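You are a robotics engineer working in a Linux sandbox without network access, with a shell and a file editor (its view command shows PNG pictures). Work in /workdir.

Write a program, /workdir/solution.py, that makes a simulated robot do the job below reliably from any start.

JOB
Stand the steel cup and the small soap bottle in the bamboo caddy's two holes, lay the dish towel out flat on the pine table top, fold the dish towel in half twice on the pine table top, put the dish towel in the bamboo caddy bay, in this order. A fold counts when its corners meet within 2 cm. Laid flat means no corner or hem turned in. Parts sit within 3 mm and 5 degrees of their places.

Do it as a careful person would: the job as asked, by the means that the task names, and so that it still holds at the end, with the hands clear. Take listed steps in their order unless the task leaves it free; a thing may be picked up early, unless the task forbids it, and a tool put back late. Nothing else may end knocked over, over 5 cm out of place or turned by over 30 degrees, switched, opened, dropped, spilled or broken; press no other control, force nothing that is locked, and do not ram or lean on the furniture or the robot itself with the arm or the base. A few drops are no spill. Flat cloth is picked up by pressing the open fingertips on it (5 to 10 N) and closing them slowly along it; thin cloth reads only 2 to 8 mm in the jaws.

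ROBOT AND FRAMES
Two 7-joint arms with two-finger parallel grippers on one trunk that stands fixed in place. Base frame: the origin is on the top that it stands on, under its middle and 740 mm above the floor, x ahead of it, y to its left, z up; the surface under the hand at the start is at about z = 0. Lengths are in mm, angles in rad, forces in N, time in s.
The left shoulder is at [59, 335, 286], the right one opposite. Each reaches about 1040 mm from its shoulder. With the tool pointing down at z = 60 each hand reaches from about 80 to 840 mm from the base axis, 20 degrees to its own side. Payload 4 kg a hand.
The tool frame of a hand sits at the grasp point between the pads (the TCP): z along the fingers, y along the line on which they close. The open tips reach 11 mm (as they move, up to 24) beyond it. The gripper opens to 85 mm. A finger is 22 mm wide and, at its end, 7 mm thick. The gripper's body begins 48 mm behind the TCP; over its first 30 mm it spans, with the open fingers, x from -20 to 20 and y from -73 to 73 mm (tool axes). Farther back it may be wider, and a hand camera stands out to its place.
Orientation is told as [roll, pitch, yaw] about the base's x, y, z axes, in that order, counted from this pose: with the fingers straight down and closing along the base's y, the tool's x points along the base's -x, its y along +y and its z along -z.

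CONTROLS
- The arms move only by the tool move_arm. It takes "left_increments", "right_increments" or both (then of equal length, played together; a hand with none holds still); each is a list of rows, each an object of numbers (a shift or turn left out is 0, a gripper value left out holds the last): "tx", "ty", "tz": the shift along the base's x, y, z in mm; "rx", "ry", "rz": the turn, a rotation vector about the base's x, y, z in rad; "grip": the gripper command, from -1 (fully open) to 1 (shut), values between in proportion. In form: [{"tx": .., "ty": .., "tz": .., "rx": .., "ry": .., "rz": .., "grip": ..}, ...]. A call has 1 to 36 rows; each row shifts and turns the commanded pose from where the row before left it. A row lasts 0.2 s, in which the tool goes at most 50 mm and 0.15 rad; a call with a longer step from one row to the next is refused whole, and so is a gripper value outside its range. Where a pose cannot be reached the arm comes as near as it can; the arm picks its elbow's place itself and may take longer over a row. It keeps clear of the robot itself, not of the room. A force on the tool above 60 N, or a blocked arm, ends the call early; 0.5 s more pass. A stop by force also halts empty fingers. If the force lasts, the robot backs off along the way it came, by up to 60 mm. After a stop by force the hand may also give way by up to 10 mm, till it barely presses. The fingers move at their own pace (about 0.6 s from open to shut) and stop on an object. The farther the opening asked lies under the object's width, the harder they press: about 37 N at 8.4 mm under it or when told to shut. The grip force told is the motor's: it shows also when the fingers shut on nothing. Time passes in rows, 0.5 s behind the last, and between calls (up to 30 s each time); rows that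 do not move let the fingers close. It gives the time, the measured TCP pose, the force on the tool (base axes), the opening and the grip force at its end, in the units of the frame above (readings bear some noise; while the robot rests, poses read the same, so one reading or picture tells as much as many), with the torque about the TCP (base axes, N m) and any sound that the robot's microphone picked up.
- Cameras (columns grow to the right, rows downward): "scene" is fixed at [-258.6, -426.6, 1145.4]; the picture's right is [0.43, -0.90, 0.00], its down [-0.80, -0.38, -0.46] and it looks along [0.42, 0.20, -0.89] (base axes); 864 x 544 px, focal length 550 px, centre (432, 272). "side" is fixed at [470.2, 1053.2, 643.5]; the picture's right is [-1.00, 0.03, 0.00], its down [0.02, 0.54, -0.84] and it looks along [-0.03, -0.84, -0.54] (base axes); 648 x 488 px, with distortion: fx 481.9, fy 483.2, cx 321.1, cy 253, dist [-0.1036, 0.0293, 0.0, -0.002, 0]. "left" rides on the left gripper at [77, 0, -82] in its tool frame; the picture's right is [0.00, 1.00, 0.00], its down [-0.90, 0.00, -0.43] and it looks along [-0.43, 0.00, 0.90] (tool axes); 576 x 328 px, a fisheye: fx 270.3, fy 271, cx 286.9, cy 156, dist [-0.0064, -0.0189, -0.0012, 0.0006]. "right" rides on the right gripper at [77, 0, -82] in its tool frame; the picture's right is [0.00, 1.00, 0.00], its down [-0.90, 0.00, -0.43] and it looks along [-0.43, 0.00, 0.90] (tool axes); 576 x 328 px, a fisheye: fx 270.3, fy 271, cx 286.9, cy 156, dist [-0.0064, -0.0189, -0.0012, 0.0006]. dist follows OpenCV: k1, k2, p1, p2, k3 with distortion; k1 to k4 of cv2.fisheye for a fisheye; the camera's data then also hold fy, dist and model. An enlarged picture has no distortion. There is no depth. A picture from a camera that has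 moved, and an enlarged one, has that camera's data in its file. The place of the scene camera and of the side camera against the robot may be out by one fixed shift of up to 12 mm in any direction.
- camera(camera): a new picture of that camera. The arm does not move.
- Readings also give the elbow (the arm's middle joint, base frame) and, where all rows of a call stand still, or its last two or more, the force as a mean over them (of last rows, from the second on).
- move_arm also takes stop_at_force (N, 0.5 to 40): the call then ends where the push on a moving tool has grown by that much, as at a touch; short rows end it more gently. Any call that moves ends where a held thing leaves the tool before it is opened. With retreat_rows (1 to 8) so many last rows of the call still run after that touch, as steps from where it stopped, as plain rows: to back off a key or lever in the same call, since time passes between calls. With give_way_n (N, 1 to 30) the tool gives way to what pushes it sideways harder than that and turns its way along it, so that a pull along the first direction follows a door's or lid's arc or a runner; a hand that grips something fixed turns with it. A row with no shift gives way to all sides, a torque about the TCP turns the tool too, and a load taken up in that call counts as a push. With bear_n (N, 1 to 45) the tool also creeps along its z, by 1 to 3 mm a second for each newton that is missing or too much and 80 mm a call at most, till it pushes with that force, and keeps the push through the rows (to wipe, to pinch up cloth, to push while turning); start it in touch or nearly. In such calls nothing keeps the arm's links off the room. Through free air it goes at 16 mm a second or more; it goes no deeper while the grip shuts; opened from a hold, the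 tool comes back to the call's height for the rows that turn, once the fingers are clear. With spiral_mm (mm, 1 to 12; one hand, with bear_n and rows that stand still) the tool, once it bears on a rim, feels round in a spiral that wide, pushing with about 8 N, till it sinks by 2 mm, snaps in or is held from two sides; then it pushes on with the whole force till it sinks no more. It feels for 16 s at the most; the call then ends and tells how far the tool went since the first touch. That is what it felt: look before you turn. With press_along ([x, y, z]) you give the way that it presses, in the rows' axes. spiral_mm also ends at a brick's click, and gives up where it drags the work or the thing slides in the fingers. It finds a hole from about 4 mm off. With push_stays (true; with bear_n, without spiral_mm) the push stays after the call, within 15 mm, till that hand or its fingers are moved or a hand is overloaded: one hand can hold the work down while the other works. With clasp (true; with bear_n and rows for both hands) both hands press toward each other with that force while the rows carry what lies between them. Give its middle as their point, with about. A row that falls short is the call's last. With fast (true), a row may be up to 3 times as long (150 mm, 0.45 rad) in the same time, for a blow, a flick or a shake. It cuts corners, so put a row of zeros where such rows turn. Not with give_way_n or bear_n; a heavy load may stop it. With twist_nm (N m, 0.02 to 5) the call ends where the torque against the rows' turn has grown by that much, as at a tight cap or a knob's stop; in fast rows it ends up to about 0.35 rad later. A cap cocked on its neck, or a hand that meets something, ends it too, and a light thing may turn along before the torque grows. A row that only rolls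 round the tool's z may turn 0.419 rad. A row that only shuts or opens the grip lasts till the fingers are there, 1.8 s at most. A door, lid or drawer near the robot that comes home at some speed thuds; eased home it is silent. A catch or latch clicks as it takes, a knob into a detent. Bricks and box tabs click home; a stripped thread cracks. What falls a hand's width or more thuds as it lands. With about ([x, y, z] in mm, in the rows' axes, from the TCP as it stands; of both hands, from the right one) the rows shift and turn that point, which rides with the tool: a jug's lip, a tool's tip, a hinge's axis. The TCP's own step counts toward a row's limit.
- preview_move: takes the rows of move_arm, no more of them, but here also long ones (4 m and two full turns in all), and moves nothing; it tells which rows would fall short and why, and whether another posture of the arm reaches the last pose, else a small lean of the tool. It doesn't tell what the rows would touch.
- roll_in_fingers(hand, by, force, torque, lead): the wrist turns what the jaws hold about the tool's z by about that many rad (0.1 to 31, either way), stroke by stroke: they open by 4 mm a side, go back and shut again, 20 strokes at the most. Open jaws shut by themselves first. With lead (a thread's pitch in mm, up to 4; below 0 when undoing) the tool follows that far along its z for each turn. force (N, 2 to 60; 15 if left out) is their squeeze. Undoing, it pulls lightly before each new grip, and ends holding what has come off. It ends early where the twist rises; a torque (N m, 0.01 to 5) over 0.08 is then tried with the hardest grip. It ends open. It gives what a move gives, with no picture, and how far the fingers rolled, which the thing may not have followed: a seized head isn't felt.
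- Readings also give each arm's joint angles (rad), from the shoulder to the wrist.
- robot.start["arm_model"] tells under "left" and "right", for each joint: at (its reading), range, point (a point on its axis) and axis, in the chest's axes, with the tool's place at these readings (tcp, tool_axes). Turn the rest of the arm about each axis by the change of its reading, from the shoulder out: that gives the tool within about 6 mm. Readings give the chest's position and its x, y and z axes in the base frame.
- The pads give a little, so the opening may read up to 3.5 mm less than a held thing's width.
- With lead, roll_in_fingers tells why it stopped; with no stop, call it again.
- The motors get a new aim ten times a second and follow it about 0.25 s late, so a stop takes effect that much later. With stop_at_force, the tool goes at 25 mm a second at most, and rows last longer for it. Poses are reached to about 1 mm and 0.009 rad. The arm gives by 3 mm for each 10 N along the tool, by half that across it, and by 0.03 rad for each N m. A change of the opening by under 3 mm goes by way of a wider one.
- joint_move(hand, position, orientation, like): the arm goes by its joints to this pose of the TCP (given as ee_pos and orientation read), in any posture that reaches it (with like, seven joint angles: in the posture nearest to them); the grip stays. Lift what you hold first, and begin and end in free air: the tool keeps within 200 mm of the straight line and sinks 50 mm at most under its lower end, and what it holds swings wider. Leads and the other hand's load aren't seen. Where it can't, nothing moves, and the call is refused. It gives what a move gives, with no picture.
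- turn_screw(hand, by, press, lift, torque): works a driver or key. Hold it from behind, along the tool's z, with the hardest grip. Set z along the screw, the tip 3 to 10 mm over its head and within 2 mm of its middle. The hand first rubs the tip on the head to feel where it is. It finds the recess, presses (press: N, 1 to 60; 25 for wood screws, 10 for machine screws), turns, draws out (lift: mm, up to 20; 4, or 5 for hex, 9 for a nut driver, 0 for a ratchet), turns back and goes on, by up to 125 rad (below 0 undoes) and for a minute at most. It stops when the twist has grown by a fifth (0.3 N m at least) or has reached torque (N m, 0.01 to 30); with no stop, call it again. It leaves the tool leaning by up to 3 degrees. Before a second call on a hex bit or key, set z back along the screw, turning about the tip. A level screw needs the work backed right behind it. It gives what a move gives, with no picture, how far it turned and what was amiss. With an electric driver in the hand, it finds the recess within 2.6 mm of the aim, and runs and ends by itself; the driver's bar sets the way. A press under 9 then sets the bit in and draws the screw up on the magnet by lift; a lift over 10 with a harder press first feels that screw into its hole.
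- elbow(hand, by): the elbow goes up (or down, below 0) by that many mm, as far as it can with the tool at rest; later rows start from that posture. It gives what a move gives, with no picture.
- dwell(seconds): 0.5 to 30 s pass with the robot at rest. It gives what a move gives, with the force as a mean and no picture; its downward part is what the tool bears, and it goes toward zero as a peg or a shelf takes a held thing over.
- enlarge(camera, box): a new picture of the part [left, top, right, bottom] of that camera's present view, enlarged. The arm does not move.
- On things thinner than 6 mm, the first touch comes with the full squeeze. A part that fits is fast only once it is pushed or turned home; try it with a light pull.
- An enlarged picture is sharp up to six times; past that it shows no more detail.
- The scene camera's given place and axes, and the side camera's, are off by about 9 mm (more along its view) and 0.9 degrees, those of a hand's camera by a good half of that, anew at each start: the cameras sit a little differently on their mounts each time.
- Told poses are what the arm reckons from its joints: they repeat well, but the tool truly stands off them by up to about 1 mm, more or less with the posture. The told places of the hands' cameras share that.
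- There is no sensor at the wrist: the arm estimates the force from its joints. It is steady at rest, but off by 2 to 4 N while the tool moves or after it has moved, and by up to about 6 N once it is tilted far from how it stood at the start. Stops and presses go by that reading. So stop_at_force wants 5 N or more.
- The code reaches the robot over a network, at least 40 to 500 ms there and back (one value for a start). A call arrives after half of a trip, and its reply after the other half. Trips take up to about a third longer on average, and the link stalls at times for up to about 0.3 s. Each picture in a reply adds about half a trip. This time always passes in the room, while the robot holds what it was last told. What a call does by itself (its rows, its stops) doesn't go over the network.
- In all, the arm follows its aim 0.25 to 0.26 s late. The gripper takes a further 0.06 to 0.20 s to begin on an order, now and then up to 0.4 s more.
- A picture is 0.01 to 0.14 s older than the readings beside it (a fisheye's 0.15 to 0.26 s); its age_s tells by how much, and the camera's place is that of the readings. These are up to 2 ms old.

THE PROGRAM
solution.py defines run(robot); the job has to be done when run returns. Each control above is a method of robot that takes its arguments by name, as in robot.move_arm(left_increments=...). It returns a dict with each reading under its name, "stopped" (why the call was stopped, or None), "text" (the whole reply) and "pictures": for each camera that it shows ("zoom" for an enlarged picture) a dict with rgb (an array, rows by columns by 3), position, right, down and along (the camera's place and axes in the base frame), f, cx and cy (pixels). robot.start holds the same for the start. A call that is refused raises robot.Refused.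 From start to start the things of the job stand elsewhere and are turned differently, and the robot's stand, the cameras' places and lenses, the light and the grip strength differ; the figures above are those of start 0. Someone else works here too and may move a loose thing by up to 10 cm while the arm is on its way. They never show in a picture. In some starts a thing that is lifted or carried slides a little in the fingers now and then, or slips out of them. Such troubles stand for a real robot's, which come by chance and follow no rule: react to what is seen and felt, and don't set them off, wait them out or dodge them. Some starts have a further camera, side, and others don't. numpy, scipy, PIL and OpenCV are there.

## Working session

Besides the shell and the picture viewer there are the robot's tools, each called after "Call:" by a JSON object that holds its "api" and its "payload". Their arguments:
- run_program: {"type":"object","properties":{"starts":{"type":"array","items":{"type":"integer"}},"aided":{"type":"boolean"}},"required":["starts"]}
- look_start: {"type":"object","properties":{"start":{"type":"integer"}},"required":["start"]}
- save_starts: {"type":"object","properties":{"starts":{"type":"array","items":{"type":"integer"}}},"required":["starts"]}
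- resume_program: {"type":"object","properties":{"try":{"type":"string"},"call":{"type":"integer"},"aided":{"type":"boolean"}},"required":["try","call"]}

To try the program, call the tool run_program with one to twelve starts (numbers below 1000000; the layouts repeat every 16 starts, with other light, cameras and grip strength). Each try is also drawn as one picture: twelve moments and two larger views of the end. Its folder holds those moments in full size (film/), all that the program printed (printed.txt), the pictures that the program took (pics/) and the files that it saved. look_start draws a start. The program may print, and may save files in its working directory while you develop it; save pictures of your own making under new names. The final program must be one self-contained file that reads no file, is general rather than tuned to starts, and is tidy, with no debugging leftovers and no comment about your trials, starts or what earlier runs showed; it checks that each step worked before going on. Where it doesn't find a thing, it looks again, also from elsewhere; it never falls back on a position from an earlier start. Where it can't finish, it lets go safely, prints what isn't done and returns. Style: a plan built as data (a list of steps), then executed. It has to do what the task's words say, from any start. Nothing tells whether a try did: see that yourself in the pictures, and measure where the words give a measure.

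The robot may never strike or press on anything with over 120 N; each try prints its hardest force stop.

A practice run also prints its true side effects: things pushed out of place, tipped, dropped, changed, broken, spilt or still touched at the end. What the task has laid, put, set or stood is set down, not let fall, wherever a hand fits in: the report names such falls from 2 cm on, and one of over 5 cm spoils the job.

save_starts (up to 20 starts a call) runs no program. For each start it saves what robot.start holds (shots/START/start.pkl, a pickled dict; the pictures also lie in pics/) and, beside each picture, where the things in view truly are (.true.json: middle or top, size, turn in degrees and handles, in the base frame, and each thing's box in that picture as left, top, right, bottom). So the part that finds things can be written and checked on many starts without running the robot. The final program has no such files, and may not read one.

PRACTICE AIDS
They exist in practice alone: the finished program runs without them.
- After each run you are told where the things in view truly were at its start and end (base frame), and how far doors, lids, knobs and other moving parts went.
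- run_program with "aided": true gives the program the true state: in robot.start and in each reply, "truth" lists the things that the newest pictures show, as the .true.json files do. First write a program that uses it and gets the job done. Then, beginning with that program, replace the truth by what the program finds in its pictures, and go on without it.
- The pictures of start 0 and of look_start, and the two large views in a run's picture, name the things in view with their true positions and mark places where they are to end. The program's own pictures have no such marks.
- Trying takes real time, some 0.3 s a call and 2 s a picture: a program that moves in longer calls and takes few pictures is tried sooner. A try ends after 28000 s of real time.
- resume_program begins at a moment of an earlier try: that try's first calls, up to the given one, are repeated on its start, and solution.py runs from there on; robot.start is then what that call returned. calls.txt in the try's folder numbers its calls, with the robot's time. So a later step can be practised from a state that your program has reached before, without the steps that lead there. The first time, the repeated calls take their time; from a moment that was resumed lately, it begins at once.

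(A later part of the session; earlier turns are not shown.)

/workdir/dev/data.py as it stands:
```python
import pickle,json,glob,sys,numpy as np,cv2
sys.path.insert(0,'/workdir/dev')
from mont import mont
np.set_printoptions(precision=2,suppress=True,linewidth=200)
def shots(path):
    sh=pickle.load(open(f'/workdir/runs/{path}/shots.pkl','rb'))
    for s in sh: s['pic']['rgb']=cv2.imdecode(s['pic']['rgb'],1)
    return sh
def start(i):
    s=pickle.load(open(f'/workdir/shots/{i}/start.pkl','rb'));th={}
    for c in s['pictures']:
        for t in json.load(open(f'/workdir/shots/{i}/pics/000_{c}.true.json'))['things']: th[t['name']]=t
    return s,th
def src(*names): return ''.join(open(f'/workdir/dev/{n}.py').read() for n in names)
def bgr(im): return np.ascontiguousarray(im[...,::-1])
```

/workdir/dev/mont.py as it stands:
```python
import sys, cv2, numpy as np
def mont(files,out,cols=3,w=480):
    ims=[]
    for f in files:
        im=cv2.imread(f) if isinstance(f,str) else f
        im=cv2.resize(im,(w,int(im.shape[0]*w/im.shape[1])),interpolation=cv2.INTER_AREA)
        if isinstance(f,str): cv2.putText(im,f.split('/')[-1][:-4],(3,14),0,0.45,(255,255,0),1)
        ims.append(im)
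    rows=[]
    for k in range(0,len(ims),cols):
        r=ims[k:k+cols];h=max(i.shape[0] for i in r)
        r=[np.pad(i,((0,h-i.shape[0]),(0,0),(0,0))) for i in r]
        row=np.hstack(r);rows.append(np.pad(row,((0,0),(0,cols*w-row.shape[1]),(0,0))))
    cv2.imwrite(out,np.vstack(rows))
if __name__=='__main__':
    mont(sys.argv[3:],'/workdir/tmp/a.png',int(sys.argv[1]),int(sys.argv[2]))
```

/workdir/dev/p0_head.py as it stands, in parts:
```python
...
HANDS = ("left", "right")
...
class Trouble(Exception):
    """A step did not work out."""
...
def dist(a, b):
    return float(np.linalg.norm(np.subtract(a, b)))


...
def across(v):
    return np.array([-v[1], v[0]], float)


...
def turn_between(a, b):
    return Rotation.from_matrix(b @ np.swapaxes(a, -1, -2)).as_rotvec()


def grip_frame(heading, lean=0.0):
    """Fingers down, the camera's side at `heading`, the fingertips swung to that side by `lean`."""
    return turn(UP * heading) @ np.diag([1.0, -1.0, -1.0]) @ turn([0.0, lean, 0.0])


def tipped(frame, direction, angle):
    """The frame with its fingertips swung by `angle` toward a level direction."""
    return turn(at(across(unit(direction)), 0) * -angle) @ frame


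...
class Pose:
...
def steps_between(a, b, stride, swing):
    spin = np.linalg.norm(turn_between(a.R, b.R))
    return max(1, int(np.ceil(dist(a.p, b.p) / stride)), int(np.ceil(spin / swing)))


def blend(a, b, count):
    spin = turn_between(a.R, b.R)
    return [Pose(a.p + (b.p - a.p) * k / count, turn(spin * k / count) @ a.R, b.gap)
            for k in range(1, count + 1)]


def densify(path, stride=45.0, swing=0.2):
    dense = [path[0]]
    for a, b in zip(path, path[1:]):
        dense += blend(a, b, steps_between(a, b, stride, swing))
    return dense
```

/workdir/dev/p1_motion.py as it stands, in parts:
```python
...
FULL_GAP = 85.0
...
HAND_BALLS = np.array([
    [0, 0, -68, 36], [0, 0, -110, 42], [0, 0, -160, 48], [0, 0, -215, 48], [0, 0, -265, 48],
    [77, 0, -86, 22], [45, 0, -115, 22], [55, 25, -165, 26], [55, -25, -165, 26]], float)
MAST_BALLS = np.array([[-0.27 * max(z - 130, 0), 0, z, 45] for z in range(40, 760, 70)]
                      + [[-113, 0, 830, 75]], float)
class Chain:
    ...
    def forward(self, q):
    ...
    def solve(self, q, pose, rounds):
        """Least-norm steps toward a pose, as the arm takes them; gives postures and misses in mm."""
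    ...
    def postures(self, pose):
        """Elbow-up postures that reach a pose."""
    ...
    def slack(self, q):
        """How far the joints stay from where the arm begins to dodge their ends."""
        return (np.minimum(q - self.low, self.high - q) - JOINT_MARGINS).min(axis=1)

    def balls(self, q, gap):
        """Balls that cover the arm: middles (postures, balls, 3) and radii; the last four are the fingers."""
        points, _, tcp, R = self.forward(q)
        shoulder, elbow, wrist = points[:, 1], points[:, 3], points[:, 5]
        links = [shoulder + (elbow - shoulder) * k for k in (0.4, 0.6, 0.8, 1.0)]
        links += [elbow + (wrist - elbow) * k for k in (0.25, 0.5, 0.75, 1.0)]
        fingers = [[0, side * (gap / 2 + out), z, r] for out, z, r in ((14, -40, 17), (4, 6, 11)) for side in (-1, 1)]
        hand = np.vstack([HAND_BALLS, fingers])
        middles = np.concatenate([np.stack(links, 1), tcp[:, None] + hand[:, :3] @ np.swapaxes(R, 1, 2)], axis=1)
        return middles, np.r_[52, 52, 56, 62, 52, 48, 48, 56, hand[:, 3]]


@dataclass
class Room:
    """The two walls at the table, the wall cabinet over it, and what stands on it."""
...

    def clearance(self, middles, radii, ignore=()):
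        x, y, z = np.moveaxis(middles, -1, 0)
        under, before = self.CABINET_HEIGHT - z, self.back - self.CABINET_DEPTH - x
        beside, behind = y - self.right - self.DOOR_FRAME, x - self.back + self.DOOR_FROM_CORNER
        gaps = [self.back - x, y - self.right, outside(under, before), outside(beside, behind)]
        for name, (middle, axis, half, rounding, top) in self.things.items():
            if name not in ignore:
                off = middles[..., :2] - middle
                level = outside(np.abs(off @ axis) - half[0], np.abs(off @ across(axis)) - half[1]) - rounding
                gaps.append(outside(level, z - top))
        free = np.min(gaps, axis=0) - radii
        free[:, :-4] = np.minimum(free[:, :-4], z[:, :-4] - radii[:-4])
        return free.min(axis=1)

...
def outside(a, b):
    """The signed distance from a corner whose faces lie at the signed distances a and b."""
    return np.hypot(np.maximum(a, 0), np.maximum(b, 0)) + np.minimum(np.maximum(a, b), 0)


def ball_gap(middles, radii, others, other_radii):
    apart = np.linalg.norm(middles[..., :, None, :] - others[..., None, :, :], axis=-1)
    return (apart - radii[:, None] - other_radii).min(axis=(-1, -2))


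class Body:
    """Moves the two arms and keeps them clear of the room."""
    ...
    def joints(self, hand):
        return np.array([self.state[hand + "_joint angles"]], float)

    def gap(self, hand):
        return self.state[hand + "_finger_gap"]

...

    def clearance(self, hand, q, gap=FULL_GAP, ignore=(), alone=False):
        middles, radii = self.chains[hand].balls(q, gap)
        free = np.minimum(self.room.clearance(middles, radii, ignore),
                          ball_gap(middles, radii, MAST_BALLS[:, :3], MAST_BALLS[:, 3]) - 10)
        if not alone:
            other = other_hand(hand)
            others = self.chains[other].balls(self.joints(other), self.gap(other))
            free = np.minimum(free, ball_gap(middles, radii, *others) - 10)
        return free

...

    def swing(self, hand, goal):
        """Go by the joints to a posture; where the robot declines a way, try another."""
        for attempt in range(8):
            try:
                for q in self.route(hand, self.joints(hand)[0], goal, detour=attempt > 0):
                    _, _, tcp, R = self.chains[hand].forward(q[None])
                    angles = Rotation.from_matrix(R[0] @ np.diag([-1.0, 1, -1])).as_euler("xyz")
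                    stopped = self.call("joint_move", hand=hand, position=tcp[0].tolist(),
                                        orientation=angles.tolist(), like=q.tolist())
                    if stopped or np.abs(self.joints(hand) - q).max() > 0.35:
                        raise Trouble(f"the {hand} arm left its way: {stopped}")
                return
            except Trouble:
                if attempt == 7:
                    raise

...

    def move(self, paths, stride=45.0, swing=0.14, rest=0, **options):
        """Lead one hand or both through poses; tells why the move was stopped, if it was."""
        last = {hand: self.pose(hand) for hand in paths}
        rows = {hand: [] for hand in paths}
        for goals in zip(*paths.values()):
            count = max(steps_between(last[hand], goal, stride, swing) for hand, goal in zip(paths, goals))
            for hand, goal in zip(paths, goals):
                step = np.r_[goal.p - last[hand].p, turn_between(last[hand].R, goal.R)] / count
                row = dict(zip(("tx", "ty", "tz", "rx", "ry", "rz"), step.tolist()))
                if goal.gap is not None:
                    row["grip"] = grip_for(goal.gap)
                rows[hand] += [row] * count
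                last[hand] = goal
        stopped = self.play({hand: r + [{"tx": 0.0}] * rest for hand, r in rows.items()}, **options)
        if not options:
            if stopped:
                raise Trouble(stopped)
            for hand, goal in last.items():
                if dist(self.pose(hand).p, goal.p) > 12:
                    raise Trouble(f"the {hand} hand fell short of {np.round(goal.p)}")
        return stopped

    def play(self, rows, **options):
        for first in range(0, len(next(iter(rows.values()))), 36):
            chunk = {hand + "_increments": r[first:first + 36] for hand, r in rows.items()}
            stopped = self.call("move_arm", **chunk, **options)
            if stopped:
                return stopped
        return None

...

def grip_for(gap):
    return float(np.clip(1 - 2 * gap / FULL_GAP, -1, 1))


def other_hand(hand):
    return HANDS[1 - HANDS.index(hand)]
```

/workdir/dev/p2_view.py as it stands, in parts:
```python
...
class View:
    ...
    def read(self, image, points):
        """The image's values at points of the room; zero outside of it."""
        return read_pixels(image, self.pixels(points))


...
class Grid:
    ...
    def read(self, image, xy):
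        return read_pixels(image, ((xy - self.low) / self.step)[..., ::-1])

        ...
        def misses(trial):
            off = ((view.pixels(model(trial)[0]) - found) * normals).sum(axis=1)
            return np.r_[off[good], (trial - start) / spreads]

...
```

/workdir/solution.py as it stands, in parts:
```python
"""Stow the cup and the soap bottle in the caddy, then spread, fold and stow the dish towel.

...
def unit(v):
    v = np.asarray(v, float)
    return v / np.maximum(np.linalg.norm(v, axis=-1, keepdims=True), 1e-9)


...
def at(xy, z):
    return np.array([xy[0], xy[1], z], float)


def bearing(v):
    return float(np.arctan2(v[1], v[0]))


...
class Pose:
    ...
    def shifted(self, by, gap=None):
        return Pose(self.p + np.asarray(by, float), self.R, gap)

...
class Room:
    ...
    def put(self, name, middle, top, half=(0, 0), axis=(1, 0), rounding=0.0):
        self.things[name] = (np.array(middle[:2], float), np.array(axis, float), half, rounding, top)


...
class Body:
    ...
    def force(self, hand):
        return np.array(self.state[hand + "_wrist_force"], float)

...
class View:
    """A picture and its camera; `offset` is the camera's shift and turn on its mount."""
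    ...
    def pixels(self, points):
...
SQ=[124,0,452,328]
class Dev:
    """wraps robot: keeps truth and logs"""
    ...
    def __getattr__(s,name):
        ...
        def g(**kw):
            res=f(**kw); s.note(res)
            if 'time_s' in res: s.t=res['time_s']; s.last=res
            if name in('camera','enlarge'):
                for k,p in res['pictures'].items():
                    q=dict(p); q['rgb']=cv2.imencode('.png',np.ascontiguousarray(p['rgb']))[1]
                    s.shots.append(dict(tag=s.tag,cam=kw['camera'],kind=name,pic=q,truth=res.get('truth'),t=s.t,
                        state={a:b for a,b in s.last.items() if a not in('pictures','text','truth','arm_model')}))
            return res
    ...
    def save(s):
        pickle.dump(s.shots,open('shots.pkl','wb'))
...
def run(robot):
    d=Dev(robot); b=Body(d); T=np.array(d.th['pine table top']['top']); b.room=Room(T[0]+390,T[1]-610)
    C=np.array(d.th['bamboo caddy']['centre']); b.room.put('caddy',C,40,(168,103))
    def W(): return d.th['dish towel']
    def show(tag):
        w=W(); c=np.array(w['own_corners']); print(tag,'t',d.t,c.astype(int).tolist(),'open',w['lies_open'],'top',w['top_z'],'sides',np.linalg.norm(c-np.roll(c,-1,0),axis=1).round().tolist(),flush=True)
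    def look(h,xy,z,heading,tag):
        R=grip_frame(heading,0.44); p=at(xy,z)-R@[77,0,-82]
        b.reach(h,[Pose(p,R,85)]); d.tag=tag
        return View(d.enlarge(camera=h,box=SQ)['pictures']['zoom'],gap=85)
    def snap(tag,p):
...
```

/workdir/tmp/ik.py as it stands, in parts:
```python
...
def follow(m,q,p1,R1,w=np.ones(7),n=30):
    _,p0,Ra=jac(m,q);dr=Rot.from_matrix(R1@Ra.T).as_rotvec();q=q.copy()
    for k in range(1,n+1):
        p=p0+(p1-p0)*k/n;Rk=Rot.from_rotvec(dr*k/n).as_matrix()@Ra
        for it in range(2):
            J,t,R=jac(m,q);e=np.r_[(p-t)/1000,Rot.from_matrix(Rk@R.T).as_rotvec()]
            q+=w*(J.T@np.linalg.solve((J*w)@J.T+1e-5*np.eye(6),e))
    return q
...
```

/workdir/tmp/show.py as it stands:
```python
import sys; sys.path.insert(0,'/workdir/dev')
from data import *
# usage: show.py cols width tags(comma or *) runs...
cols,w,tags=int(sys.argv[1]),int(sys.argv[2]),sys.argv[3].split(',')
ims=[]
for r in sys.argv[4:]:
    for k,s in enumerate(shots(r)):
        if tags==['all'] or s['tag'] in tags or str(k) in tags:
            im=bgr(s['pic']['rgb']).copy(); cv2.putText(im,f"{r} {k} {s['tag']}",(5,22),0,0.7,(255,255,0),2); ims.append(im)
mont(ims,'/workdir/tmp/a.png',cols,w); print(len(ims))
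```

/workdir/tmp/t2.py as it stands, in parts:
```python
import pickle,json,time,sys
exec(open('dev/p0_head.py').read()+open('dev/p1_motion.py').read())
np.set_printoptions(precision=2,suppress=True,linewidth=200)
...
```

View /workdir/runs/005_start8/film.png

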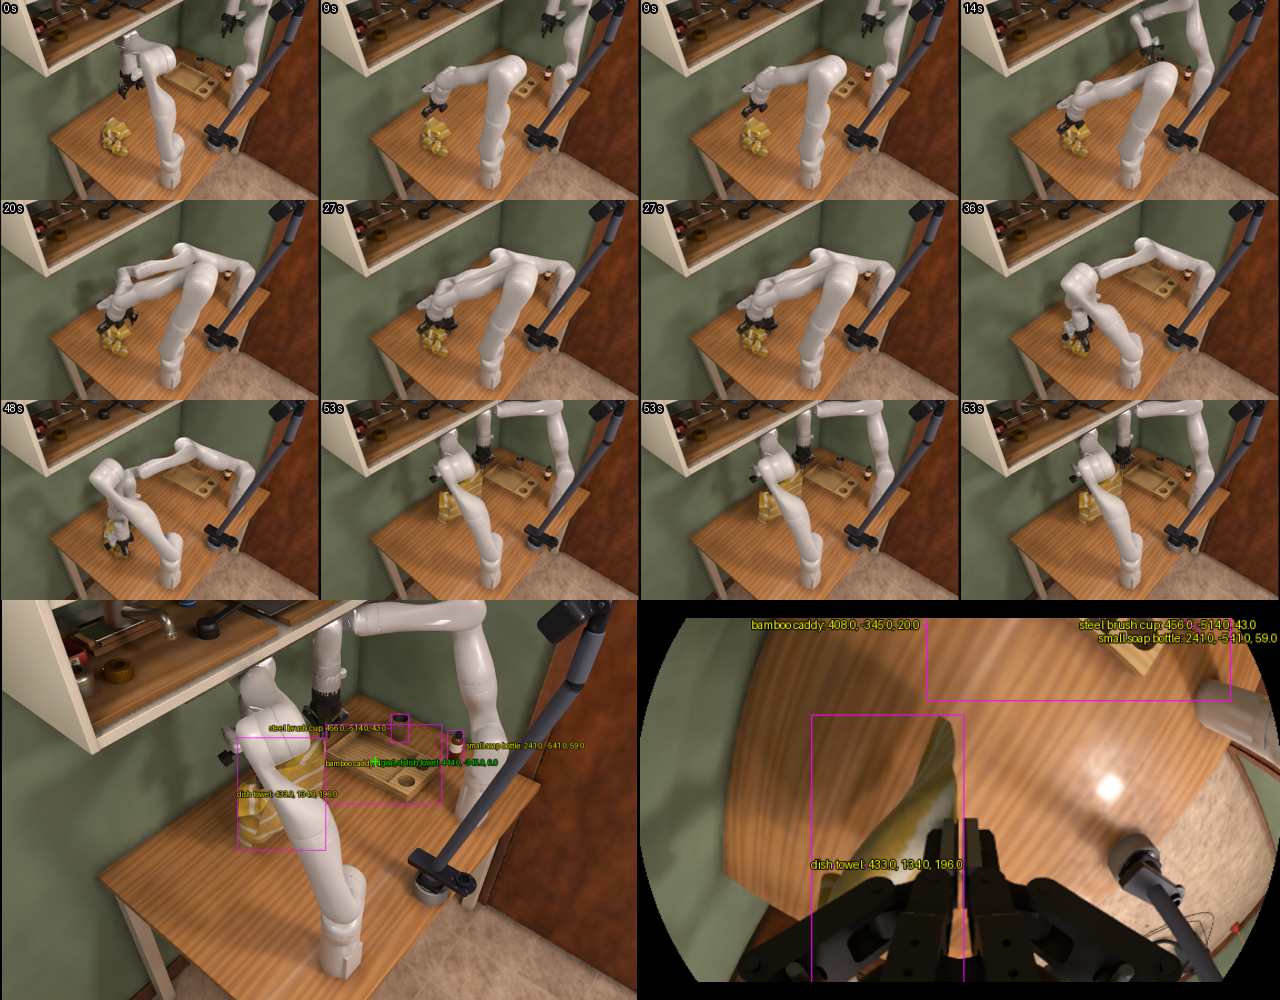

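```bash
cd /workdir; python3 - <<'E'
s=open('dev/p1_motion.py').read()
a=s.index('    def balls(self, q, gap):'); b=s.index('@dataclass\nclass Room')
s=s[:a]+'''    def follow(self, q, poses):
        """The postures that the arm passes along poses (poses, postures, joints), and its worst misses."""
        trail, miss = [], 0
        for pose in poses:
            q, off = self.solve(q, pose, 2)
            trail.append(q)
            miss = np.maximum(miss, off)
        return np.array(trail), miss

    def balls(self, q, gap):
        """Balls that cover the arm: middles (postures, balls, 3) and radii; the last four are the fingers."""
        points, _, tcp, R = self.forward(q)
        shoulder, elbow, wrist = points[:, 1], points[:, 3], points[:, 5]
        links = [shoulder + (elbow - shoulder) * k for k in (0.4, 0.6, 0.8, 1.0)]
        links += [elbow + (wrist - elbow) * k for k in (0.25, 0.5, 0.75, 1.0)]
        hand = HAND_BALLS[:, :3] + np.reshape(gap, (-1, 1, 1)) / 2 * FINGER_SIDES[:, None] * [0, 1, 0]
        middles = np.concatenate([np.stack(links, 1), tcp[:, None] + hand @ np.swapaxes(R, 1, 2)], axis=1)
        return middles, np.r_[52, 52, 56, 62, 52, 48, 48, 56, HAND_BALLS[:, 3]]


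'''+s[b:]
s=s.replace('''[55, 25, -165, 26], [55, -25, -165, 26]], float)
''','''[55, 25, -165, 26], [55, -25, -165, 26],
    [0, -14, -40, 17], [0, 14, -40, 17], [0, -4, 6, 11], [0, 4, 6, 11]], float)
FINGER_SIDES = np.r_[np.zeros(len(HAND_BALLS) - 4), -1, 1, -1, 1]
''')
s=s.replace("def clearance(self, middles, radii, ignore=()):","def clearance(self, middles, radii):")
s=s.replace('''        for name, (middle, axis, half, rounding, top) in self.things.items():
            if name not in ignore:
                off = middles[..., :2] - middle
                level = outside(np.abs(off @ axis) - half[0], np.abs(off @ across(axis)) - half[1]) - rounding
                gaps.append(outside(level, z - top))
''','''        for middle, axis, half, rounding, top in self.things.values():
            off = middles[..., :2] - middle
            level = outside(np.abs(off @ axis) - half[0], np.abs(off @ across(axis)) - half[1]) - rounding
            gaps.append(outside(level, z - top))
''')
a=s.index('    def clearance(self, hand, q, gap=FULL_GAP'); b=s.index('    def swing(self')
s=s[:a]+'''    def balls(self, hand):
        return self.chains[hand].balls(self.joints(hand), self.gap(hand))

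    def clearance(self, hand, q, gap=None, alone=False):
        """How far an arm keeps from the room, the mast and, unless `alone`, the other arm."""
        middles, radii = self.chains[hand].balls(q, self.gap(hand) if gap is None else gap)
        free = np.minimum(self.room.clearance(middles, radii),
                          ball_gap(middles, radii, MAST_BALLS[:, :3], MAST_BALLS[:, 3]) - 10)
        if not alone:
            free = np.minimum(free, ball_gap(middles, radii, *self.balls(other_hand(hand))) - 10)
        return free

    def gaps(self, hand, poses):
        gaps = [self.gap(hand)]
        for pose in poses:
            gaps.append(gaps[-1] if pose.gap is None else pose.gap)
        return np.array(gaps[1:], float)

    def rate(self, hand, q, path, later=()):
        """The merit of each posture for a path, and for poses to come `later`, when the other arm has moved.

        Below zero it will not do.
        """
        chain, poses = self.chains[hand], densify([*path, *later])
        trail, miss = chain.follow(q, poses)
        flat, gaps = trail.reshape(-1, 7), np.repeat(self.gaps(hand, poses), len(q))
        now = len(densify(path)) * len(q)
        free = self.clearance(hand, flat[:now], gaps[:now])
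        if later:
            free = np.r_[free, self.clearance(hand, flat[now:], gaps[now:], alone=True)]
        merit = np.minimum(free, 600 * chain.slack(flat)).reshape(trail.shape[:2]).min(axis=0)
        return np.minimum(np.minimum(merit, 150 - 50 * miss), 40.0)

    def best_posture(self, hand, path, later=()):
        q = self.chains[hand].postures(path[0])
        if not len(q):
            return -1000.0, None
        merit = self.rate(hand, q, path, later)
        best = np.argmax(merit - 3 * np.abs(q[:, 2]) - 2 * np.abs(q[:, 4]) - np.abs(q[:, 6]))
        return float(merit[best]), q[best]

    def choose(self, hand, plans, enough=20.0):
        """Of plans (path, later poses, ...), the first that leaves enough room, or else the roomiest."""
        best = (0.0, None)
        for plan in plans:
            merit = self.best_posture(hand, *plan[:2])[0]
            if merit > best[0]:
                best = (merit, plan)
            if merit >= enough:
                break
        return best[1]

    def reach(self, hand, path, later=()):
        """Go through free air to the start of a path, in a posture that suits all of it."""
        merit, goal = self.best_posture(hand, path, later)
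        if merit < 0:
            raise Trouble(f"the {hand} hand has no room at {np.round(path[0].p)}")
        if not self.can_glide(hand, path, later, min(merit, 20.0) - 3):
            self.swing(hand, goal)
        self.move({hand: path[:1]})

    def can_glide(self, hand, path, later, merit):
        """Whether a straight move of the tool is clear and leaves a posture that suits the path."""
        here, q = self.pose(hand), self.joints(hand)
        if np.linalg.norm(turn_between(here.R, path[0].R)) > 2.6:
            return False
        if self.rate(hand, q, [here, path[0]])[0] < max(min(merit, self.clearance(hand, q)[0] - 3), 0):
            return False
        q = self.chains[hand].follow(q, densify([here, path[0]]))[0][-1]
        return self.rate(hand, q, path, later)[0] >= max(merit, 0) and abs(q[0, 2]) < 1.5

'''+s[b:]
a=s.index('    def move(self, paths'); b=s.index('    def play(self')
s=s[:a]+'''    def lay_out(self, paths, stride=45.0, swing=0.14):
        """The poses of both hands, row by row, from where they stand."""
        poses = {hand: [self.pose(hand)] for hand in paths}
        for goals in zip(*paths.values()):
            count = max(steps_between(poses[hand][-1], goal, stride, swing) for hand, goal in zip(paths, goals))
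            for hand, goal in zip(paths, goals):
                poses[hand] += blend(poses[hand][-1], goal, count)
        return poses

    def objection(self, poses):
        """Why the hands should not go along these poses, if there is a reason."""
        balls = {hand: self.balls(hand) for hand in HANDS}
        for hand, way in poses.items():
            trail, miss = self.chains[hand].follow(self.joints(hand), way)
            balls[hand] = self.chains[hand].balls(trail[:, 0], self.gaps(hand, way))
            free = self.clearance(hand, trail[:, 0], self.gaps(hand, way), alone=True)
            if miss[0] > 8:
                return f"the {hand} hand would fall short"
            if free.min() < min(free[0], 0) - 4:
                return f"the {hand} arm would touch something near {np.round(way[np.argmin(free)].p)}"
        apart = ball_gap(*balls["left"], *balls["right"])
        return "the arms would meet" if apart.min() < min(apart[0], 8) - 4 else None

    def move(self, paths, stride=45.0, swing=0.14, rest=0, **options):
        """Lead one hand or both through poses; tells why the move was stopped, if it was."""
        poses = self.lay_out(paths, stride, swing)
        objection = self.objection(poses)
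        if objection:
            raise Trouble(objection)
        rows = {hand: [row_between(a, b) for a, b in zip(way, way[1:])] + [{"tx": 0.0}] * rest
                for hand, way in poses.items()}
        stopped = self.play(rows, **options)
        if not options:
            if stopped:
                raise Trouble(stopped)
            for hand, way in poses.items():
                if dist(self.pose(hand).p, way[-1].p) > 12:
                    raise Trouble(f"the {hand} hand fell short of {np.round(way[-1].p)}")
        return stopped

'''+s[b:]
s=s.replace('''def grip_for(gap):''','''def row_between(a, b):
    row = dict(zip(("tx", "ty", "tz", "rx", "ry", "rz"), np.r_[b.p - a.p, turn_between(a.R, b.R)].tolist()))
    return row if b.gap is None else {**row, "grip": grip_for(b.gap)}


def grip_for(gap):''')
open('dev/p1_motion.py','w').write(s)
E
cat > tmp/t9.py <<'E'
import sys,time; sys.path.insert(0,'dev')
from data import *
exec(src('p0_head','p1_motion'))
class R: Refused=Exception
for i in (7,4,9,12,0):
    s,th=start(i); R.start=s; b=Body(R); T=np.array(th['pine table top']['top']); b.room=Room(T[0]+390,T[1]-610)
    print(i,T)
    if i==7: print(b.chains['left'].low,b.chains['left'].high)
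    Y=max(T[1]+10,0)
    for h,sg in(('left',1),('right',-1)):
      for hd in (0,np.pi/2,-np.pi/2):
        out=[]
        for lean in (0.5,0.8,1.1):
            F=grip_frame(hd); Fl=tipped(F,[1,0],lean); y=Y+sg*170; xf=b.room.back-50
            path=[Pose(np.array([xf,y,320.]),Fl,0),Pose(np.array([xf,y,270.]),Fl),Pose(np.array([xf-230,y,60.]),tipped(F,[1,0],0.2)),Pose(np.array([xf-290,y,28.]),F)]
            t=time.time(); m,q=b.best_posture(h,path[:1],path[1:]) if 0 else (None,None)
            q=b.chains[h].postures(path[0])
            b.balls=lambda hand:(np.array([[[0,0,5000.]]]),np.array([1.]))
            m=b.rate(h,q,path).max() if len(q) else -999
            out.append(round(m))
        print('  ',h,round(hd,1),out,round(time.time()-t,2))
E
python3 tmp/t9.py
```

```text
7 [248. -25.   0.]
[-3.05 -2.2  -3.05  0.03 -3.05 -2.04 -3.05] [3.05 2.2  3.05 2.53 3.05 2.04 3.05]
   left 0 [2, 6, 34] 0.02
   left 1.6 [6, 4, 17] 0.02
   left -1.6 [6, 4, 32] 0.02
   right 0 [2, 8, 5] 0.02
   right 1.6 [33, -17, 32] 0.02
   right -1.6 [33, -17, 17] 0.02
4 [298.  75.   0.]
   left 0 [2, 7, 34] 0.02
   left 1.6 [12, 6, 3] 0.02
   left -1.6 [12, 6, 13] 0.02
   right 0 [2, 35, 34] 0.02
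   right 1.6 [32, 28, 32] 0.02
   right -1.6 [22, 28, 32] 0.02
9 [ 298. -175.    0.]
   left 0 [2, 32, 8] 0.02
   left 1.6 [22, 32, 32] 0.02
   left -1.6 [22, 32, 29] 0.02
   right 0 [2, 35, 23] 0.02
   right 1.6 [33, 32, 32] 0.02
   right -1.6 [33, 32, 32] 0.02
12 [348.  75.   0.]
   left 0 [2, 35, 27] 0.02
   left 1.6 [29, 32, 22] 0.02
   left -1.6 [29, 32, 22] 0.02
   right 0 [2, 35, 34] 0.02
   right 1.6 [33, 32, 32] 0.02
   right -1.6 [33, 32, 32] 0.02
0 [348. -25.   0.]
   left 0 [2, 35, 34] 0.02
   left 1.6 [33, 32, 32] 0.02
   left -1.6 [33, 32, 32] 0.02
   right 0 [2, 35, 34] 0.02
   right 1.6 [33, 32, 32] 0.02
   right -1.6 [33, 32, 32] 0.02
```

```bash
cd /workdir; cat > dev/xlib.py <<'E'
class X:
    def __init__(s,robot):
        s.d=d=Dev(robot); s.b=b=Body(d)
        if 'pine table top' not in d.th or 'bamboo caddy' not in d.th or 'dish towel' not in d.th: d.camera(camera='scene'); d.shots.clear()
        s.T=T=np.array(d.th['pine table top']['top']); b.room=Room(T[0]+390,T[1]-610)
        s.C=T[:2]+[60,-320]; b.room.put('caddy',s.C,40,(168,103)); s.Y=max(T[1]+20,0)
    def W(s): return s.d.th['dish towel']
    def own(s): return np.array(s.W()['own_corners'])
    def show(s,tag):
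        w=s.W(); c=s.own(); print(tag,'t',s.d.t,c.astype(int).tolist(),'open',w['lies_open'],'top',w['top_z'],'sides',np.linalg.norm(c-np.roll(c,-1,0),axis=1).round().astype(int).tolist(),flush=True)
    def look(s,h,xy,z,tag,headings=(0,0.5,-0.5,1,-1,1.5,-1.5)):
        plans=[([Pose(at(xy,z)-grip_frame(hd,l)@[77,0,-82],grip_frame(hd,l),85)],()) for l in (0.44,0.2) for hd in headings]
        p=s.b.choose(h,plans)
        if p is None: raise Trouble('no look')
        s.b.reach(h,p[0]); s.b.move({h:p[0]},rest=1); s.d.tag=tag
        v=View(s.d.enlarge(camera=h,box=SQ)['pictures']['zoom'],gap=85); s.show(tag); return v
    def snap(s,tag,p=None,cam='scene',r=110):
        d=s.d; d.tag=tag
        if cam=='scene':
            pic=dict(rgb=np.zeros((2,2,3)),f=550,cx=432,cy=272,position=[-258.6,-426.6,1145.4],right=[.43,-.9,0],down=[-.8,-.38,-.46],along=[.42,.2,-.89])
            u=View(pic).pixels(np.array(s.W()['centre'] if p is None else p,float))
            u=np.clip(u,[r,r],[864-r,544-r]); d.enlarge(camera='scene',box=[int(u[0]-r),int(u[1]-r),int(u[0]+r),int(u[1]+r)])
        else: d.camera(camera=cam)
        s.show(tag)
    def pinch_plans(s,h,p,headings,later,gap=40,leans=(0,0.25,-0.25,0.5)):
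        for lean in leans:
            for hd in headings:
                R=grip_frame(hd,lean); tip=R@[-np.sign(lean)*8,0,23]
                for lt in later(hd):
                    yield ([Pose(at(p,80)-tip,R,gap),Pose(at(p,0)-tip,R)],[Pose(at(p,60)-tip,R,0)]+lt,hd,lean)
    def pinch(s,h,plan,gap=40,force=7):
        b=s.b; path,later=plan[:2]; b.reach(h,path,later); low=path[1]
        b.move({h:[low.shifted([0,0,16])]}); b.move({h:[low.shifted([0,0,-8])]},stride=5,stop_at_force=6)
        b.play({h:[{'grip':grip_for(x)} for x in np.linspace(gap-4,0,8)]+[{'grip':1}]*2},bear_n=force,press_along=[0,0,-1])
        print('pinch',h,np.round(plan[2:],2).tolist(),b.pose(h).p.tolist(),'gap',b.gap(h),flush=True)
E
cat > dev/e5.py <<'E'
def run(robot):
    x=X(robot); b=x.b; d=x.d; Y=x.Y; xf=b.room.back-50
    def lay(h,hd,half,lean=1.05):
        F=grip_frame(hd); y=Y+(half if h=='left' else -half); Fl=tipped(F,[1,0],lean)
        return [Pose(np.array([xf-60,y,320.]),Fl),Pose(np.array([xf,y,320.]),Fl),Pose(np.array([xf,y,265.]),Fl),Pose(np.array([xf-220,y,60.]),tipped(F,[1,0],0.2)),Pose(np.array([xf-285,y,30.]),F)]
    try:
        x.show('heap'); c=x.own(); mid=np.array(x.W()['centre'])[:2]
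        lp=b.pose('left'); 
        p=c[3,:2]+15*unit(mid-c[3,:2]); base=bearing(p-[59,-335])
        hold={}
        plan=b.choose('left',[([Pose(np.array([380,480,220.]),grip_frame(hd,0.44),85)],()) for hd in (0,0.5,-0.5)]); b.reach('left',plan[0])
        def later_r(hd): return [[Pose(np.array([430,Y-40,130.]),grip_frame(H))]+lay('right',H,170) for H in (np.pi/2,0,-np.pi/2)]
        plan=b.choose('right',x.pinch_plans('right',p,[base,base-0.4,base+0.4],later_r))
        if plan is None: raise Trouble('no plan r')
        x.pinch('right',plan); hold['right']=bearing(plan[1][-1].R[:,0]); b.move({'right':plan[1][:2]},stride=25)
        x.snap('drag'); c=x.own(); mid=np.array(x.W()['centre'])[:2]
        x.look('left',c[0,:2],300,'tail'); c=x.own()
        p=c[0,:2]+12*unit(mid-c[0,:2]); base=bearing(mid-c[0,:2])
        def later_l(hd): return [[Pose(np.array([420,Y+200,130.]),grip_frame(H))]+lay('left',H,170) for H in (-np.pi/2,0,np.pi/2)]
        plan=b.choose('left',x.pinch_plans('left',p,[base,base-0.4,base+0.4,base+1.57,base-1.57],later_l))
        if plan is None: raise Trouble('no plan l')
        x.pinch('left',plan); hold['left']=bearing(plan[1][-1].R[:,0]); print(hold)
        b.move({'left':plan[1][:2]},stride=25)
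        def both(k,half): return {h:[lay(h,hold[h],half)[j] for j in k] for h in HANDS}
        b.move(both([0],120),stride=30,rest=3); f0=b.force('right')[1]-b.force('left')[1]; x.snap('up',[xf-60,Y,200])
        for half in range(140,190,5):
            b.move(both([0],half),stride=10,rest=3); f=b.force('right')[1]-b.force('left')[1]-f0; print(half,round(f,1),end=' | ')
            if f>9: break
        half-=6; print([b.gap(h) for h in HANDS])
        b.move(both([1],half),stride=25,rest=3); x.snap('far',[xf,Y,200])
        b.move(both([2,3,4],half),stride=20); x.snap('low',[xf-150,Y,0])
        b.play({h:[{'grip':grip_for(g)} for g in (10,20,30,40)] for h in HANDS}); b.move({h:[b.pose(h).shifted([0,0,90])] for h in HANDS},stride=25)
        b.move({'right':[b.pose('right').shifted([80,-170,80])]})
        x.look('left',(xf-230,Y),420,'laid')
    except Trouble as e: print('TROUBLE',e)
    finally: d.save()
E
cat > dev/mk.sh <<'E'
#!/bin/bash
cd /workdir; for n in "$@"; do cat dev/$n.py; echo; done > solution.py; python3 -c "import solution" && echo built; rm -rf __pycache__
E
chmod +x dev/mk.sh; dev/mk.sh p0_head p1_motion p2_view devlib xlib e5
```

```text
built
```

Call:
{"api": "run_program", "payload": {"starts": [13,0,7,12,5,8], "aided": true}}

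```text
start 13: the program ran to its end; ended at 94 s after 36 calls; force stops 0; side effects: none; picture: runs/006_start13/film.png
truly, at the start (base frame, mm): steel brush cup middle [180.0, -670.0, 43.0], turned 61.0 degrees; small soap bottle middle [11.0, -613.0, 59.0], turned 10.0 degrees; dish towel middle [433.0, 198.0, 19.0], its own corners [[332.0, 275.0, 1.0], [429.0, 205.0, 1.0], [572.0, 125.0, 1.0], [436.0, 136.0, 1.0]], 25% lying open; pine table top top [298.0, -175.0, 0.0], turned -90.0 degrees; bamboo caddy bay top [394.0, -495.0, 6.0], turned -90.0 degrees; bamboo caddy middle [358.0, -495.0, 20.0], turned -90.0 degrees
truly, at the end (base frame, mm): steel brush cup middle [180.0, -670.0, 43.0], turned 61.0 degrees; small soap bottle middle [11.0, -613.0, 59.0], turned 10.0 degrees; dish towel middle [421.0, -7.0, 8.0], its own corners [[331.0, 124.0, 15.0], [448.0, 185.0, 1.0], [586.0, -175.0, 4.0], [361.0, -101.0, 4.0]], 65% lying open; pine table top top [298.0, -175.0, 0.0], turned -90.0 degrees; bamboo caddy bay top [394.0, -495.0, 6.0], turned -90.0 degrees; bamboo caddy middle [358.0, -495.0, 20.0], turned -90.0 degrees
heap t 0 [[332, 275, 1], [429, 205, 1], [572, 125, 1], [436, 136, 1]] open 0.25 top 59.0 sides [120, 164, 136, 174]
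pinch right [0.91, 0.0] [436.9, 151.6, 26.4] gap 6.0
drag t 41.2 [[385, 218, 18], [431, 174, 1], [475, -100, 1], [406, -35, 58]] open 0.36 top 122.0 sides [66, 278, 111, 257]
tail t 44.9 [[385, 218, 18], [431, 174, 1], [475, -100, 1], [405, -35, 58]] open 0.36 top 122.0 sides [66, 278, 111, 257]
pinch left [-1.31, 0.0] [389.4, 206.2, 26.5] gap 6.0
{'right': 0.0, 'left': 0.0}
up t 73.5 [[582, 119, 305], [615, 159, 273], [585, -62, 30], [598, -119, 248]] open 0.19 top 348.0 sides [61, 330, 226, 245]
140 11.6 | [3.6, 2.9]
far t 77.6 [[642, 133, 306], [634, 164, 251], [668, -72, 35], [668, -117, 250]] open 0.15 top 350.0 sides [64, 322, 220, 258]
low t 83.2 [[344, 134, 21], [449, 185, 1], [585, -176, 4], [359, -103, 1]] open 0.61 top 44.0 sides [118, 386, 238, 238]
laid t 93.3 [[331, 124, 15], [448, 185, 1], [586, -175, 4], [361, -101, 4]] open 0.65 top 53.0 sides [133, 386, 237, 227]

start 0: the program ran to its end; ended at 107 s after 47 calls; force stops 0; side effects: none; picture: runs/006_start0/film.png
truly, at the start (base frame, mm): steel brush cup middle [531.0, -520.0, 43.0], turned -88.0 degrees; small soap bottle middle [174.0, -535.0, 59.0], turned -99.0 degrees; dish towel middle [457.0, 392.0, 24.0], its own corners [[326.0, 427.0, 3.0], [436.0, 393.0, 2.0], [599.0, 332.0, 15.0], [430.0, 287.0, 1.0]], 24% lying open; pine table top top [348.0, -25.0, 0.0], turned -90.0 degrees; bamboo caddy bay top [444.0, -345.0, 6.0], turned -90.0 degrees; bamboo caddy middle [408.0, -345.0, 20.0], turned -90.0 degrees
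truly, at the end (base frame, mm): steel brush cup middle [531.0, -520.0, 43.0], turned -88.0 degrees; small soap bottle middle [174.0, -535.0, 59.0], turned -99.0 degrees; dish towel middle [584.0, 166.0, 17.0], its own corners [[396.0, 183.0, 14.0], [654.0, 125.0, 16.0], [532.0, 253.0, 1.0], [734.0, 208.0, 8.0]], 31% lying open; pine table top top [348.0, -25.0, 0.0], turned -90.0 degrees; bamboo caddy bay top [444.0, -345.0, 6.0], turned -90.0 degrees; bamboo caddy middle [408.0, -345.0, 20.0], turned -90.0 degrees
heap t 0 [[326, 427, 3], [436, 393, 2], [599, 332, 15], [430, 287, 1]] open 0.24 top 73.0 sides [115, 175, 175, 174]
pinch right [1.04, 0.25] [434.7, 305.3, 28.4] gap 0.0
drag t 32.9 [[326, 427, 3], [436, 393, 2], [600, 332, 15], [417, 286, 3]] open 0.25 top 73.0 sides [115, 175, 189, 168]
tail t 37.1 [[326, 427, 3], [436, 393, 2], [600, 332, 15], [417, 286, 3]] open 0.25 top 73.0 sides [115, 175, 189, 168]
pinch left [-0.67, 0.0] [339.9, 425.0, 25.8] gap 2.0
{'right': 1.5707963267948963, 'left': 0.0}
up t 59.5 [[636, 121, 315], [632, 71, 103], [532, 250, 1], [739, 214, 2]] open 0.23 top 335.0 sides [218, 229, 210, 342]
140 2.3 | 145 1.0 | 150 0.2 | 155 0.9 | 160 -0.2 | 165 1.9 | 170 0.1 | 175 -0.3 | 180 1.4 | 185 0.7 | [2.0, 0.0]
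far t 79.7 [[695, 180, 316], [680, 140, 106], [534, 242, 1], [744, 223, 2]] open 0.19 top 335.0 sides [214, 207, 211, 321]
low t 85.9 [[402, 180, 22], [654, 125, 16], [532, 253, 1], [734, 208, 8]] open 0.3 top 58.0 sides [258, 177, 207, 333]
laid t 105.7 [[396, 183, 14], [654, 125, 16], [532, 253, 1], [734, 208, 8]] open 0.31 top 58.0 sides [264, 177, 207, 339]

start 7: the program ran to its end; ended at 48 s after 19 calls; force stops 0; side effects: none; picture: runs/006_start7/film.png
truly, at the start (base frame, mm): steel brush cup middle [27.0, -491.0, 43.0], turned 131.0 degrees; small soap bottle middle [339.0, -553.0, 59.0], turned -56.0 degrees; dish towel middle [340.0, 351.0, 18.0], its own corners [[250.0, 429.0, 4.0], [339.0, 354.0, 1.0], [435.0, 242.0, 2.0], [289.0, 250.0, 1.0]], 22% lying open; pine table top top [248.0, -25.0, 0.0], turned -90.0 degrees; bamboo caddy bay top [344.0, -345.0, 6.0], turned -90.0 degrees; bamboo caddy middle [308.0, -345.0, 20.0], turned -90.0 degrees
truly, at the end (base frame, mm): steel brush cup middle [27.0, -491.0, 43.0], turned 131.0 degrees; small soap bottle middle [339.0, -553.0, 59.0], turned -56.0 degrees; dish towel middle [339.0, 352.0, 18.0], its own corners [[250.0, 429.0, 4.0], [339.0, 354.0, 1.0], [435.0, 242.0, 2.0], [277.0, 256.0, 2.0]], 23% lying open; pine table top top [248.0, -25.0, 0.0], turned -90.0 degrees; bamboo caddy bay top [344.0, -345.0, 6.0], turned -90.0 degrees; bamboo caddy middle [308.0, -345.0, 20.0], turned -90.0 degrees
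heap t 0 [[250, 429, 4], [339, 354, 1], [435, 242, 2], [289, 250, 1]] open 0.22 top 62.0 sides [116, 148, 146, 183]
pinch right [0.79, 0.0] [296.3, 264.7, 25.2] gap 0.0
drag t 39.0 [[250, 429, 4], [339, 354, 1], [435, 242, 2], [277, 256, 2]] open 0.23 top 62.0 sides [116, 148, 159, 175]
tail t 47.7 [[250, 429, 4], [339, 354, 1], [435, 242, 2], [277, 256, 2]] open 0.23 top 62.0 sides [116, 148, 159, 175]
TROUBLE no plan l

start 12: the program ran to its end; ended at 88 s after 43 calls; force stops 0; side effects: none; picture: runs/006_start12/film.png
truly, at the start (base frame, mm): steel brush cup middle [400.0, -443.0, 43.0], turned -71.0 degrees; small soap bottle middle [196.0, -406.0, 59.0], turned 54.0 degrees; dish towel middle [541.0, 448.0, 26.0], its own corners [[407.0, 469.0, 5.0], [528.0, 453.0, 1.0], [681.0, 418.0, 2.0], [549.0, 363.0, 1.0]], 21% lying open; pine table top top [348.0, 75.0, 0.0], turned -90.0 degrees; bamboo caddy bay top [444.0, -245.0, 6.0], turned -90.0 degrees; bamboo caddy middle [408.0, -245.0, 20.0], turned -90.0 degrees
truly, at the end (base frame, mm): steel brush cup middle [400.0, -443.0, 43.0], turned -71.0 degrees; small soap bottle middle [196.0, -406.0, 59.0], turned 54.0 degrees; dish towel middle [579.0, 236.0, 12.0], its own corners [[381.0, 258.0, 17.0], [642.0, 172.0, 25.0], [601.0, 358.0, 1.0], [704.0, 330.0, 4.0]], 33% lying open; pine table top top [348.0, 75.0, 0.0], turned -90.0 degrees; bamboo caddy bay top [444.0, -245.0, 6.0], turned -90.0 degrees; bamboo caddy middle [408.0, -245.0, 20.0], turned -90.0 degrees
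heap t 0 [[407, 469, 5], [528, 453, 1], [681, 418, 2], [549, 363, 1]] open 0.21 top 86.0 sides [122, 157, 143, 177]
pinch right [0.97, 0.5] [546.4, 376.4, 27.3] gap 0.0
drag t 30.7 [[407, 469, 5], [528, 453, 1], [681, 418, 2], [549, 353, 1]] open 0.21 top 83.0 sides [122, 157, 147, 183]
tail t 33.2 [[407, 469, 5], [528, 453, 1], [681, 418, 2], [549, 353, 1]] open 0.21 top 83.0 sides [122, 157, 147, 183]
pinch left [-0.16, 0.0] [420.1, 466.2, 24.9] gap 2.3
{'right': 1.5707963267948963, 'left': -1.5707963267948963}
up t 53.5 [[634, 219, 315], [635, 144, 57], [605, 361, 1], [718, 323, 1]] open 0.2 top 315.0 sides [269, 226, 119, 341]
140 1.0 | 145 -0.1 | 150 1.0 | 155 -0.6 | 160 0.6 | 165 0.6 | 170 1.9 | 175 0.0 | 180 -0.7 | 185 1.6 | [2.3, 0.0]
far t 71.6 [[695, 278, 316], [695, 203, 58], [600, 355, 1], [718, 345, 1]] open 0.2 top 316.0 sides [269, 188, 118, 323]
low t 77.3 [[402, 278, 24], [641, 171, 28], [601, 358, 1], [704, 330, 4]] open 0.32 top 58.0 sides [262, 193, 107, 307]
laid t 87.7 [[381, 258, 17], [642, 172, 25], [601, 358, 1], [704, 330, 4]] open 0.33 top 57.0 sides [275, 192, 107, 331]

start 5: the program ran to its end; ended at 78 s after 43 calls; force stops 0; side effects: none; picture: runs/006_start5/film.png
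truly, at the start (base frame, mm): steel brush cup middle [511.0, -624.0, 43.0], turned -83.0 degrees; small soap bottle middle [326.0, -639.0, 59.0], turned 171.0 degrees; dish towel middle [491.0, 305.0, 20.0], its own corners [[368.0, 355.0, 2.0], [486.0, 304.0, 1.0], [605.0, 238.0, 3.0], [468.0, 216.0, 1.0]], 22% lying open; pine table top top [348.0, -125.0, 0.0], turned -90.0 degrees; bamboo caddy bay top [444.0, -445.0, 6.0], turned -90.0 degrees; bamboo caddy middle [408.0, -445.0, 20.0], turned -90.0 degrees
truly, at the end (base frame, mm): steel brush cup middle [511.0, -624.0, 43.0], turned -83.0 degrees; small soap bottle middle [326.0, -639.0, 59.0], turned 171.0 degrees; dish towel middle [588.0, 145.0, 15.0], its own corners [[396.0, 175.0, 20.0], [613.0, 58.0, 1.0], [601.0, 272.0, 1.0], [715.0, 182.0, 2.0]], 35% lying open; pine table top top [348.0, -125.0, 0.0], turned -90.0 degrees; bamboo caddy bay top [444.0, -445.0, 6.0], turned -90.0 degrees; bamboo caddy middle [408.0, -445.0, 20.0], turned -90.0 degrees
heap t 0 [[368, 355, 2], [486, 304, 1], [605, 238, 3], [468, 216, 1]] open 0.22 top 67.0 sides [129, 136, 139, 171]
pinch right [0.94, 0.0] [471.6, 231.6, 25.6] gap 0.0
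drag t 27.5 [[367, 357, 1], [486, 304, 1], [605, 238, 2], [458, 222, 2]] open 0.23 top 63.0 sides [130, 136, 148, 163]
tail t 30.0 [[367, 357, 1], [486, 304, 1], [605, 238, 2], [458, 222, 2]] open 0.23 top 63.0 sides [130, 136, 148, 163]
pinch left [-0.42, 0.0] [379.2, 353.0, 25.6] gap 1.9
{'right': 1.5707963267948963, 'left': -1.5707963267948963}
up t 47.9 [[634, 117, 316], [603, 87, 67], [612, 277, 1], [685, 141, 1]] open 0.19 top 316.0 sides [253, 201, 154, 320]
140 -0.3 | 145 -2.8 | 150 -0.5 | 155 -2.0 | 160 -1.4 | 165 -0.4 | 170 0.8 | 175 1.6 | 180 0.4 | 185 0.1 | [1.9, 0.0]
far t 63.7 [[695, 177, 315], [663, 109, 69], [603, 272, 1], [730, 179, 1]] open 0.18 top 315.0 sides [257, 187, 157, 316]
low t 69.1 [[401, 177, 22], [613, 58, 1], [601, 272, 1], [714, 182, 2]] open 0.34 top 63.0 sides [244, 214, 144, 314]
laid t 78.1 [[396, 175, 20], [613, 58, 1], [601, 272, 1], [715, 182, 2]] open 0.35 top 63.0 sides [247, 214, 145, 320]

start 8: the program ran to its end; ended at 119 s after 45 calls; force stops 0; side effects: none; picture: runs/006_start8/film.png
truly, at the start (base frame, mm): steel brush cup middle [456.0, -514.0, 43.0], turned 96.0 degrees; small soap bottle middle [241.0, -541.0, 59.0], turned -60.0 degrees; dish towel middle [453.0, 336.0, 19.0], its own corners [[319.0, 374.0, 3.0], [437.0, 335.0, 2.0], [588.0, 300.0, 2.0], [407.0, 240.0, 2.0]], 26% lying open; pine table top top [348.0, -25.0, 0.0], turned -90.0 degrees; bamboo caddy bay top [444.0, -345.0, 6.0], turned -90.0 degrees; bamboo caddy middle [408.0, -345.0, 20.0], turned -90.0 degrees
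truly, at the end (base frame, mm): steel brush cup middle [456.0, -514.0, 43.0], turned 96.0 degrees; small soap bottle middle [241.0, -541.0, 59.0], turned -60.0 degrees; dish towel middle [536.0, -4.0, 3.0], its own corners [[401.0, 193.0, 4.0], [647.0, 201.0, 1.0], [679.0, -211.0, 4.0], [387.0, -193.0, 13.0]], 89% lying open; pine table top top [348.0, -25.0, 0.0], turned -90.0 degrees; bamboo caddy bay top [444.0, -345.0, 6.0], turned -90.0 degrees; bamboo caddy middle [408.0, -345.0, 20.0], turned -90.0 degrees
heap t 0 [[319, 374, 3], [437, 335, 2], [588, 300, 2], [407, 240, 2]] open 0.26 top 66.0 sides [124, 155, 191, 160]
pinch right [1.03, 0.0] [413.9, 254.2, 28.7] gap 6.1
drag t 35.0 [[267, 286, 1], [436, 310, 2], [587, 105, 3], [429, -55, 105]] open 0.6 top 105.0 sides [171, 255, 247, 392]
tail t 49.7 [[267, 286, 1], [436, 310, 2], [587, 105, 3], [429, -55, 105]] open 0.6 top 105.0 sides [171, 255, 247, 392]
pinch left [-0.62, -0.25] [275.8, 279.9, 27.0] gap 2.0
{'right': 1.5707963267948963, 'left': -1.5707963267948963}
up t 77.3 [[643, 124, 311], [685, 113, 60], [690, -184, 36], [645, -134, 310]] open 0.21 top 314.0 sides [255, 298, 282, 258]
140 1.7 | 145 1.4 | 150 1.8 | 155 0.4 | 160 -0.1 | 165 -0.1 | 170 1.4 | 175 1.7 | 180 1.6 | 185 -1.7 | [2.0, 1.7]
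far t 96.3 [[703, 186, 311], [739, 191, 62], [749, -191, 27], [705, -193, 310]] open 0.21 top 314.0 sides [252, 384, 286, 379]
low t 102.3 [[402, 184, 13], [647, 201, 1], [679, -211, 4], [403, -193, 12]] open 0.88 top 33.0 sides [246, 413, 277, 377]
laid t 118.3 [[401, 193, 4], [647, 201, 1], [679, -211, 4], [387, -193, 13]] open 0.89 top 29.0 sides [246, 413, 293, 386]
```

```bash
cd /workdir; python3 tmp/show.py 4 450 tail,up,low,laid 006_start8 006_start13 
```

```text
8
```

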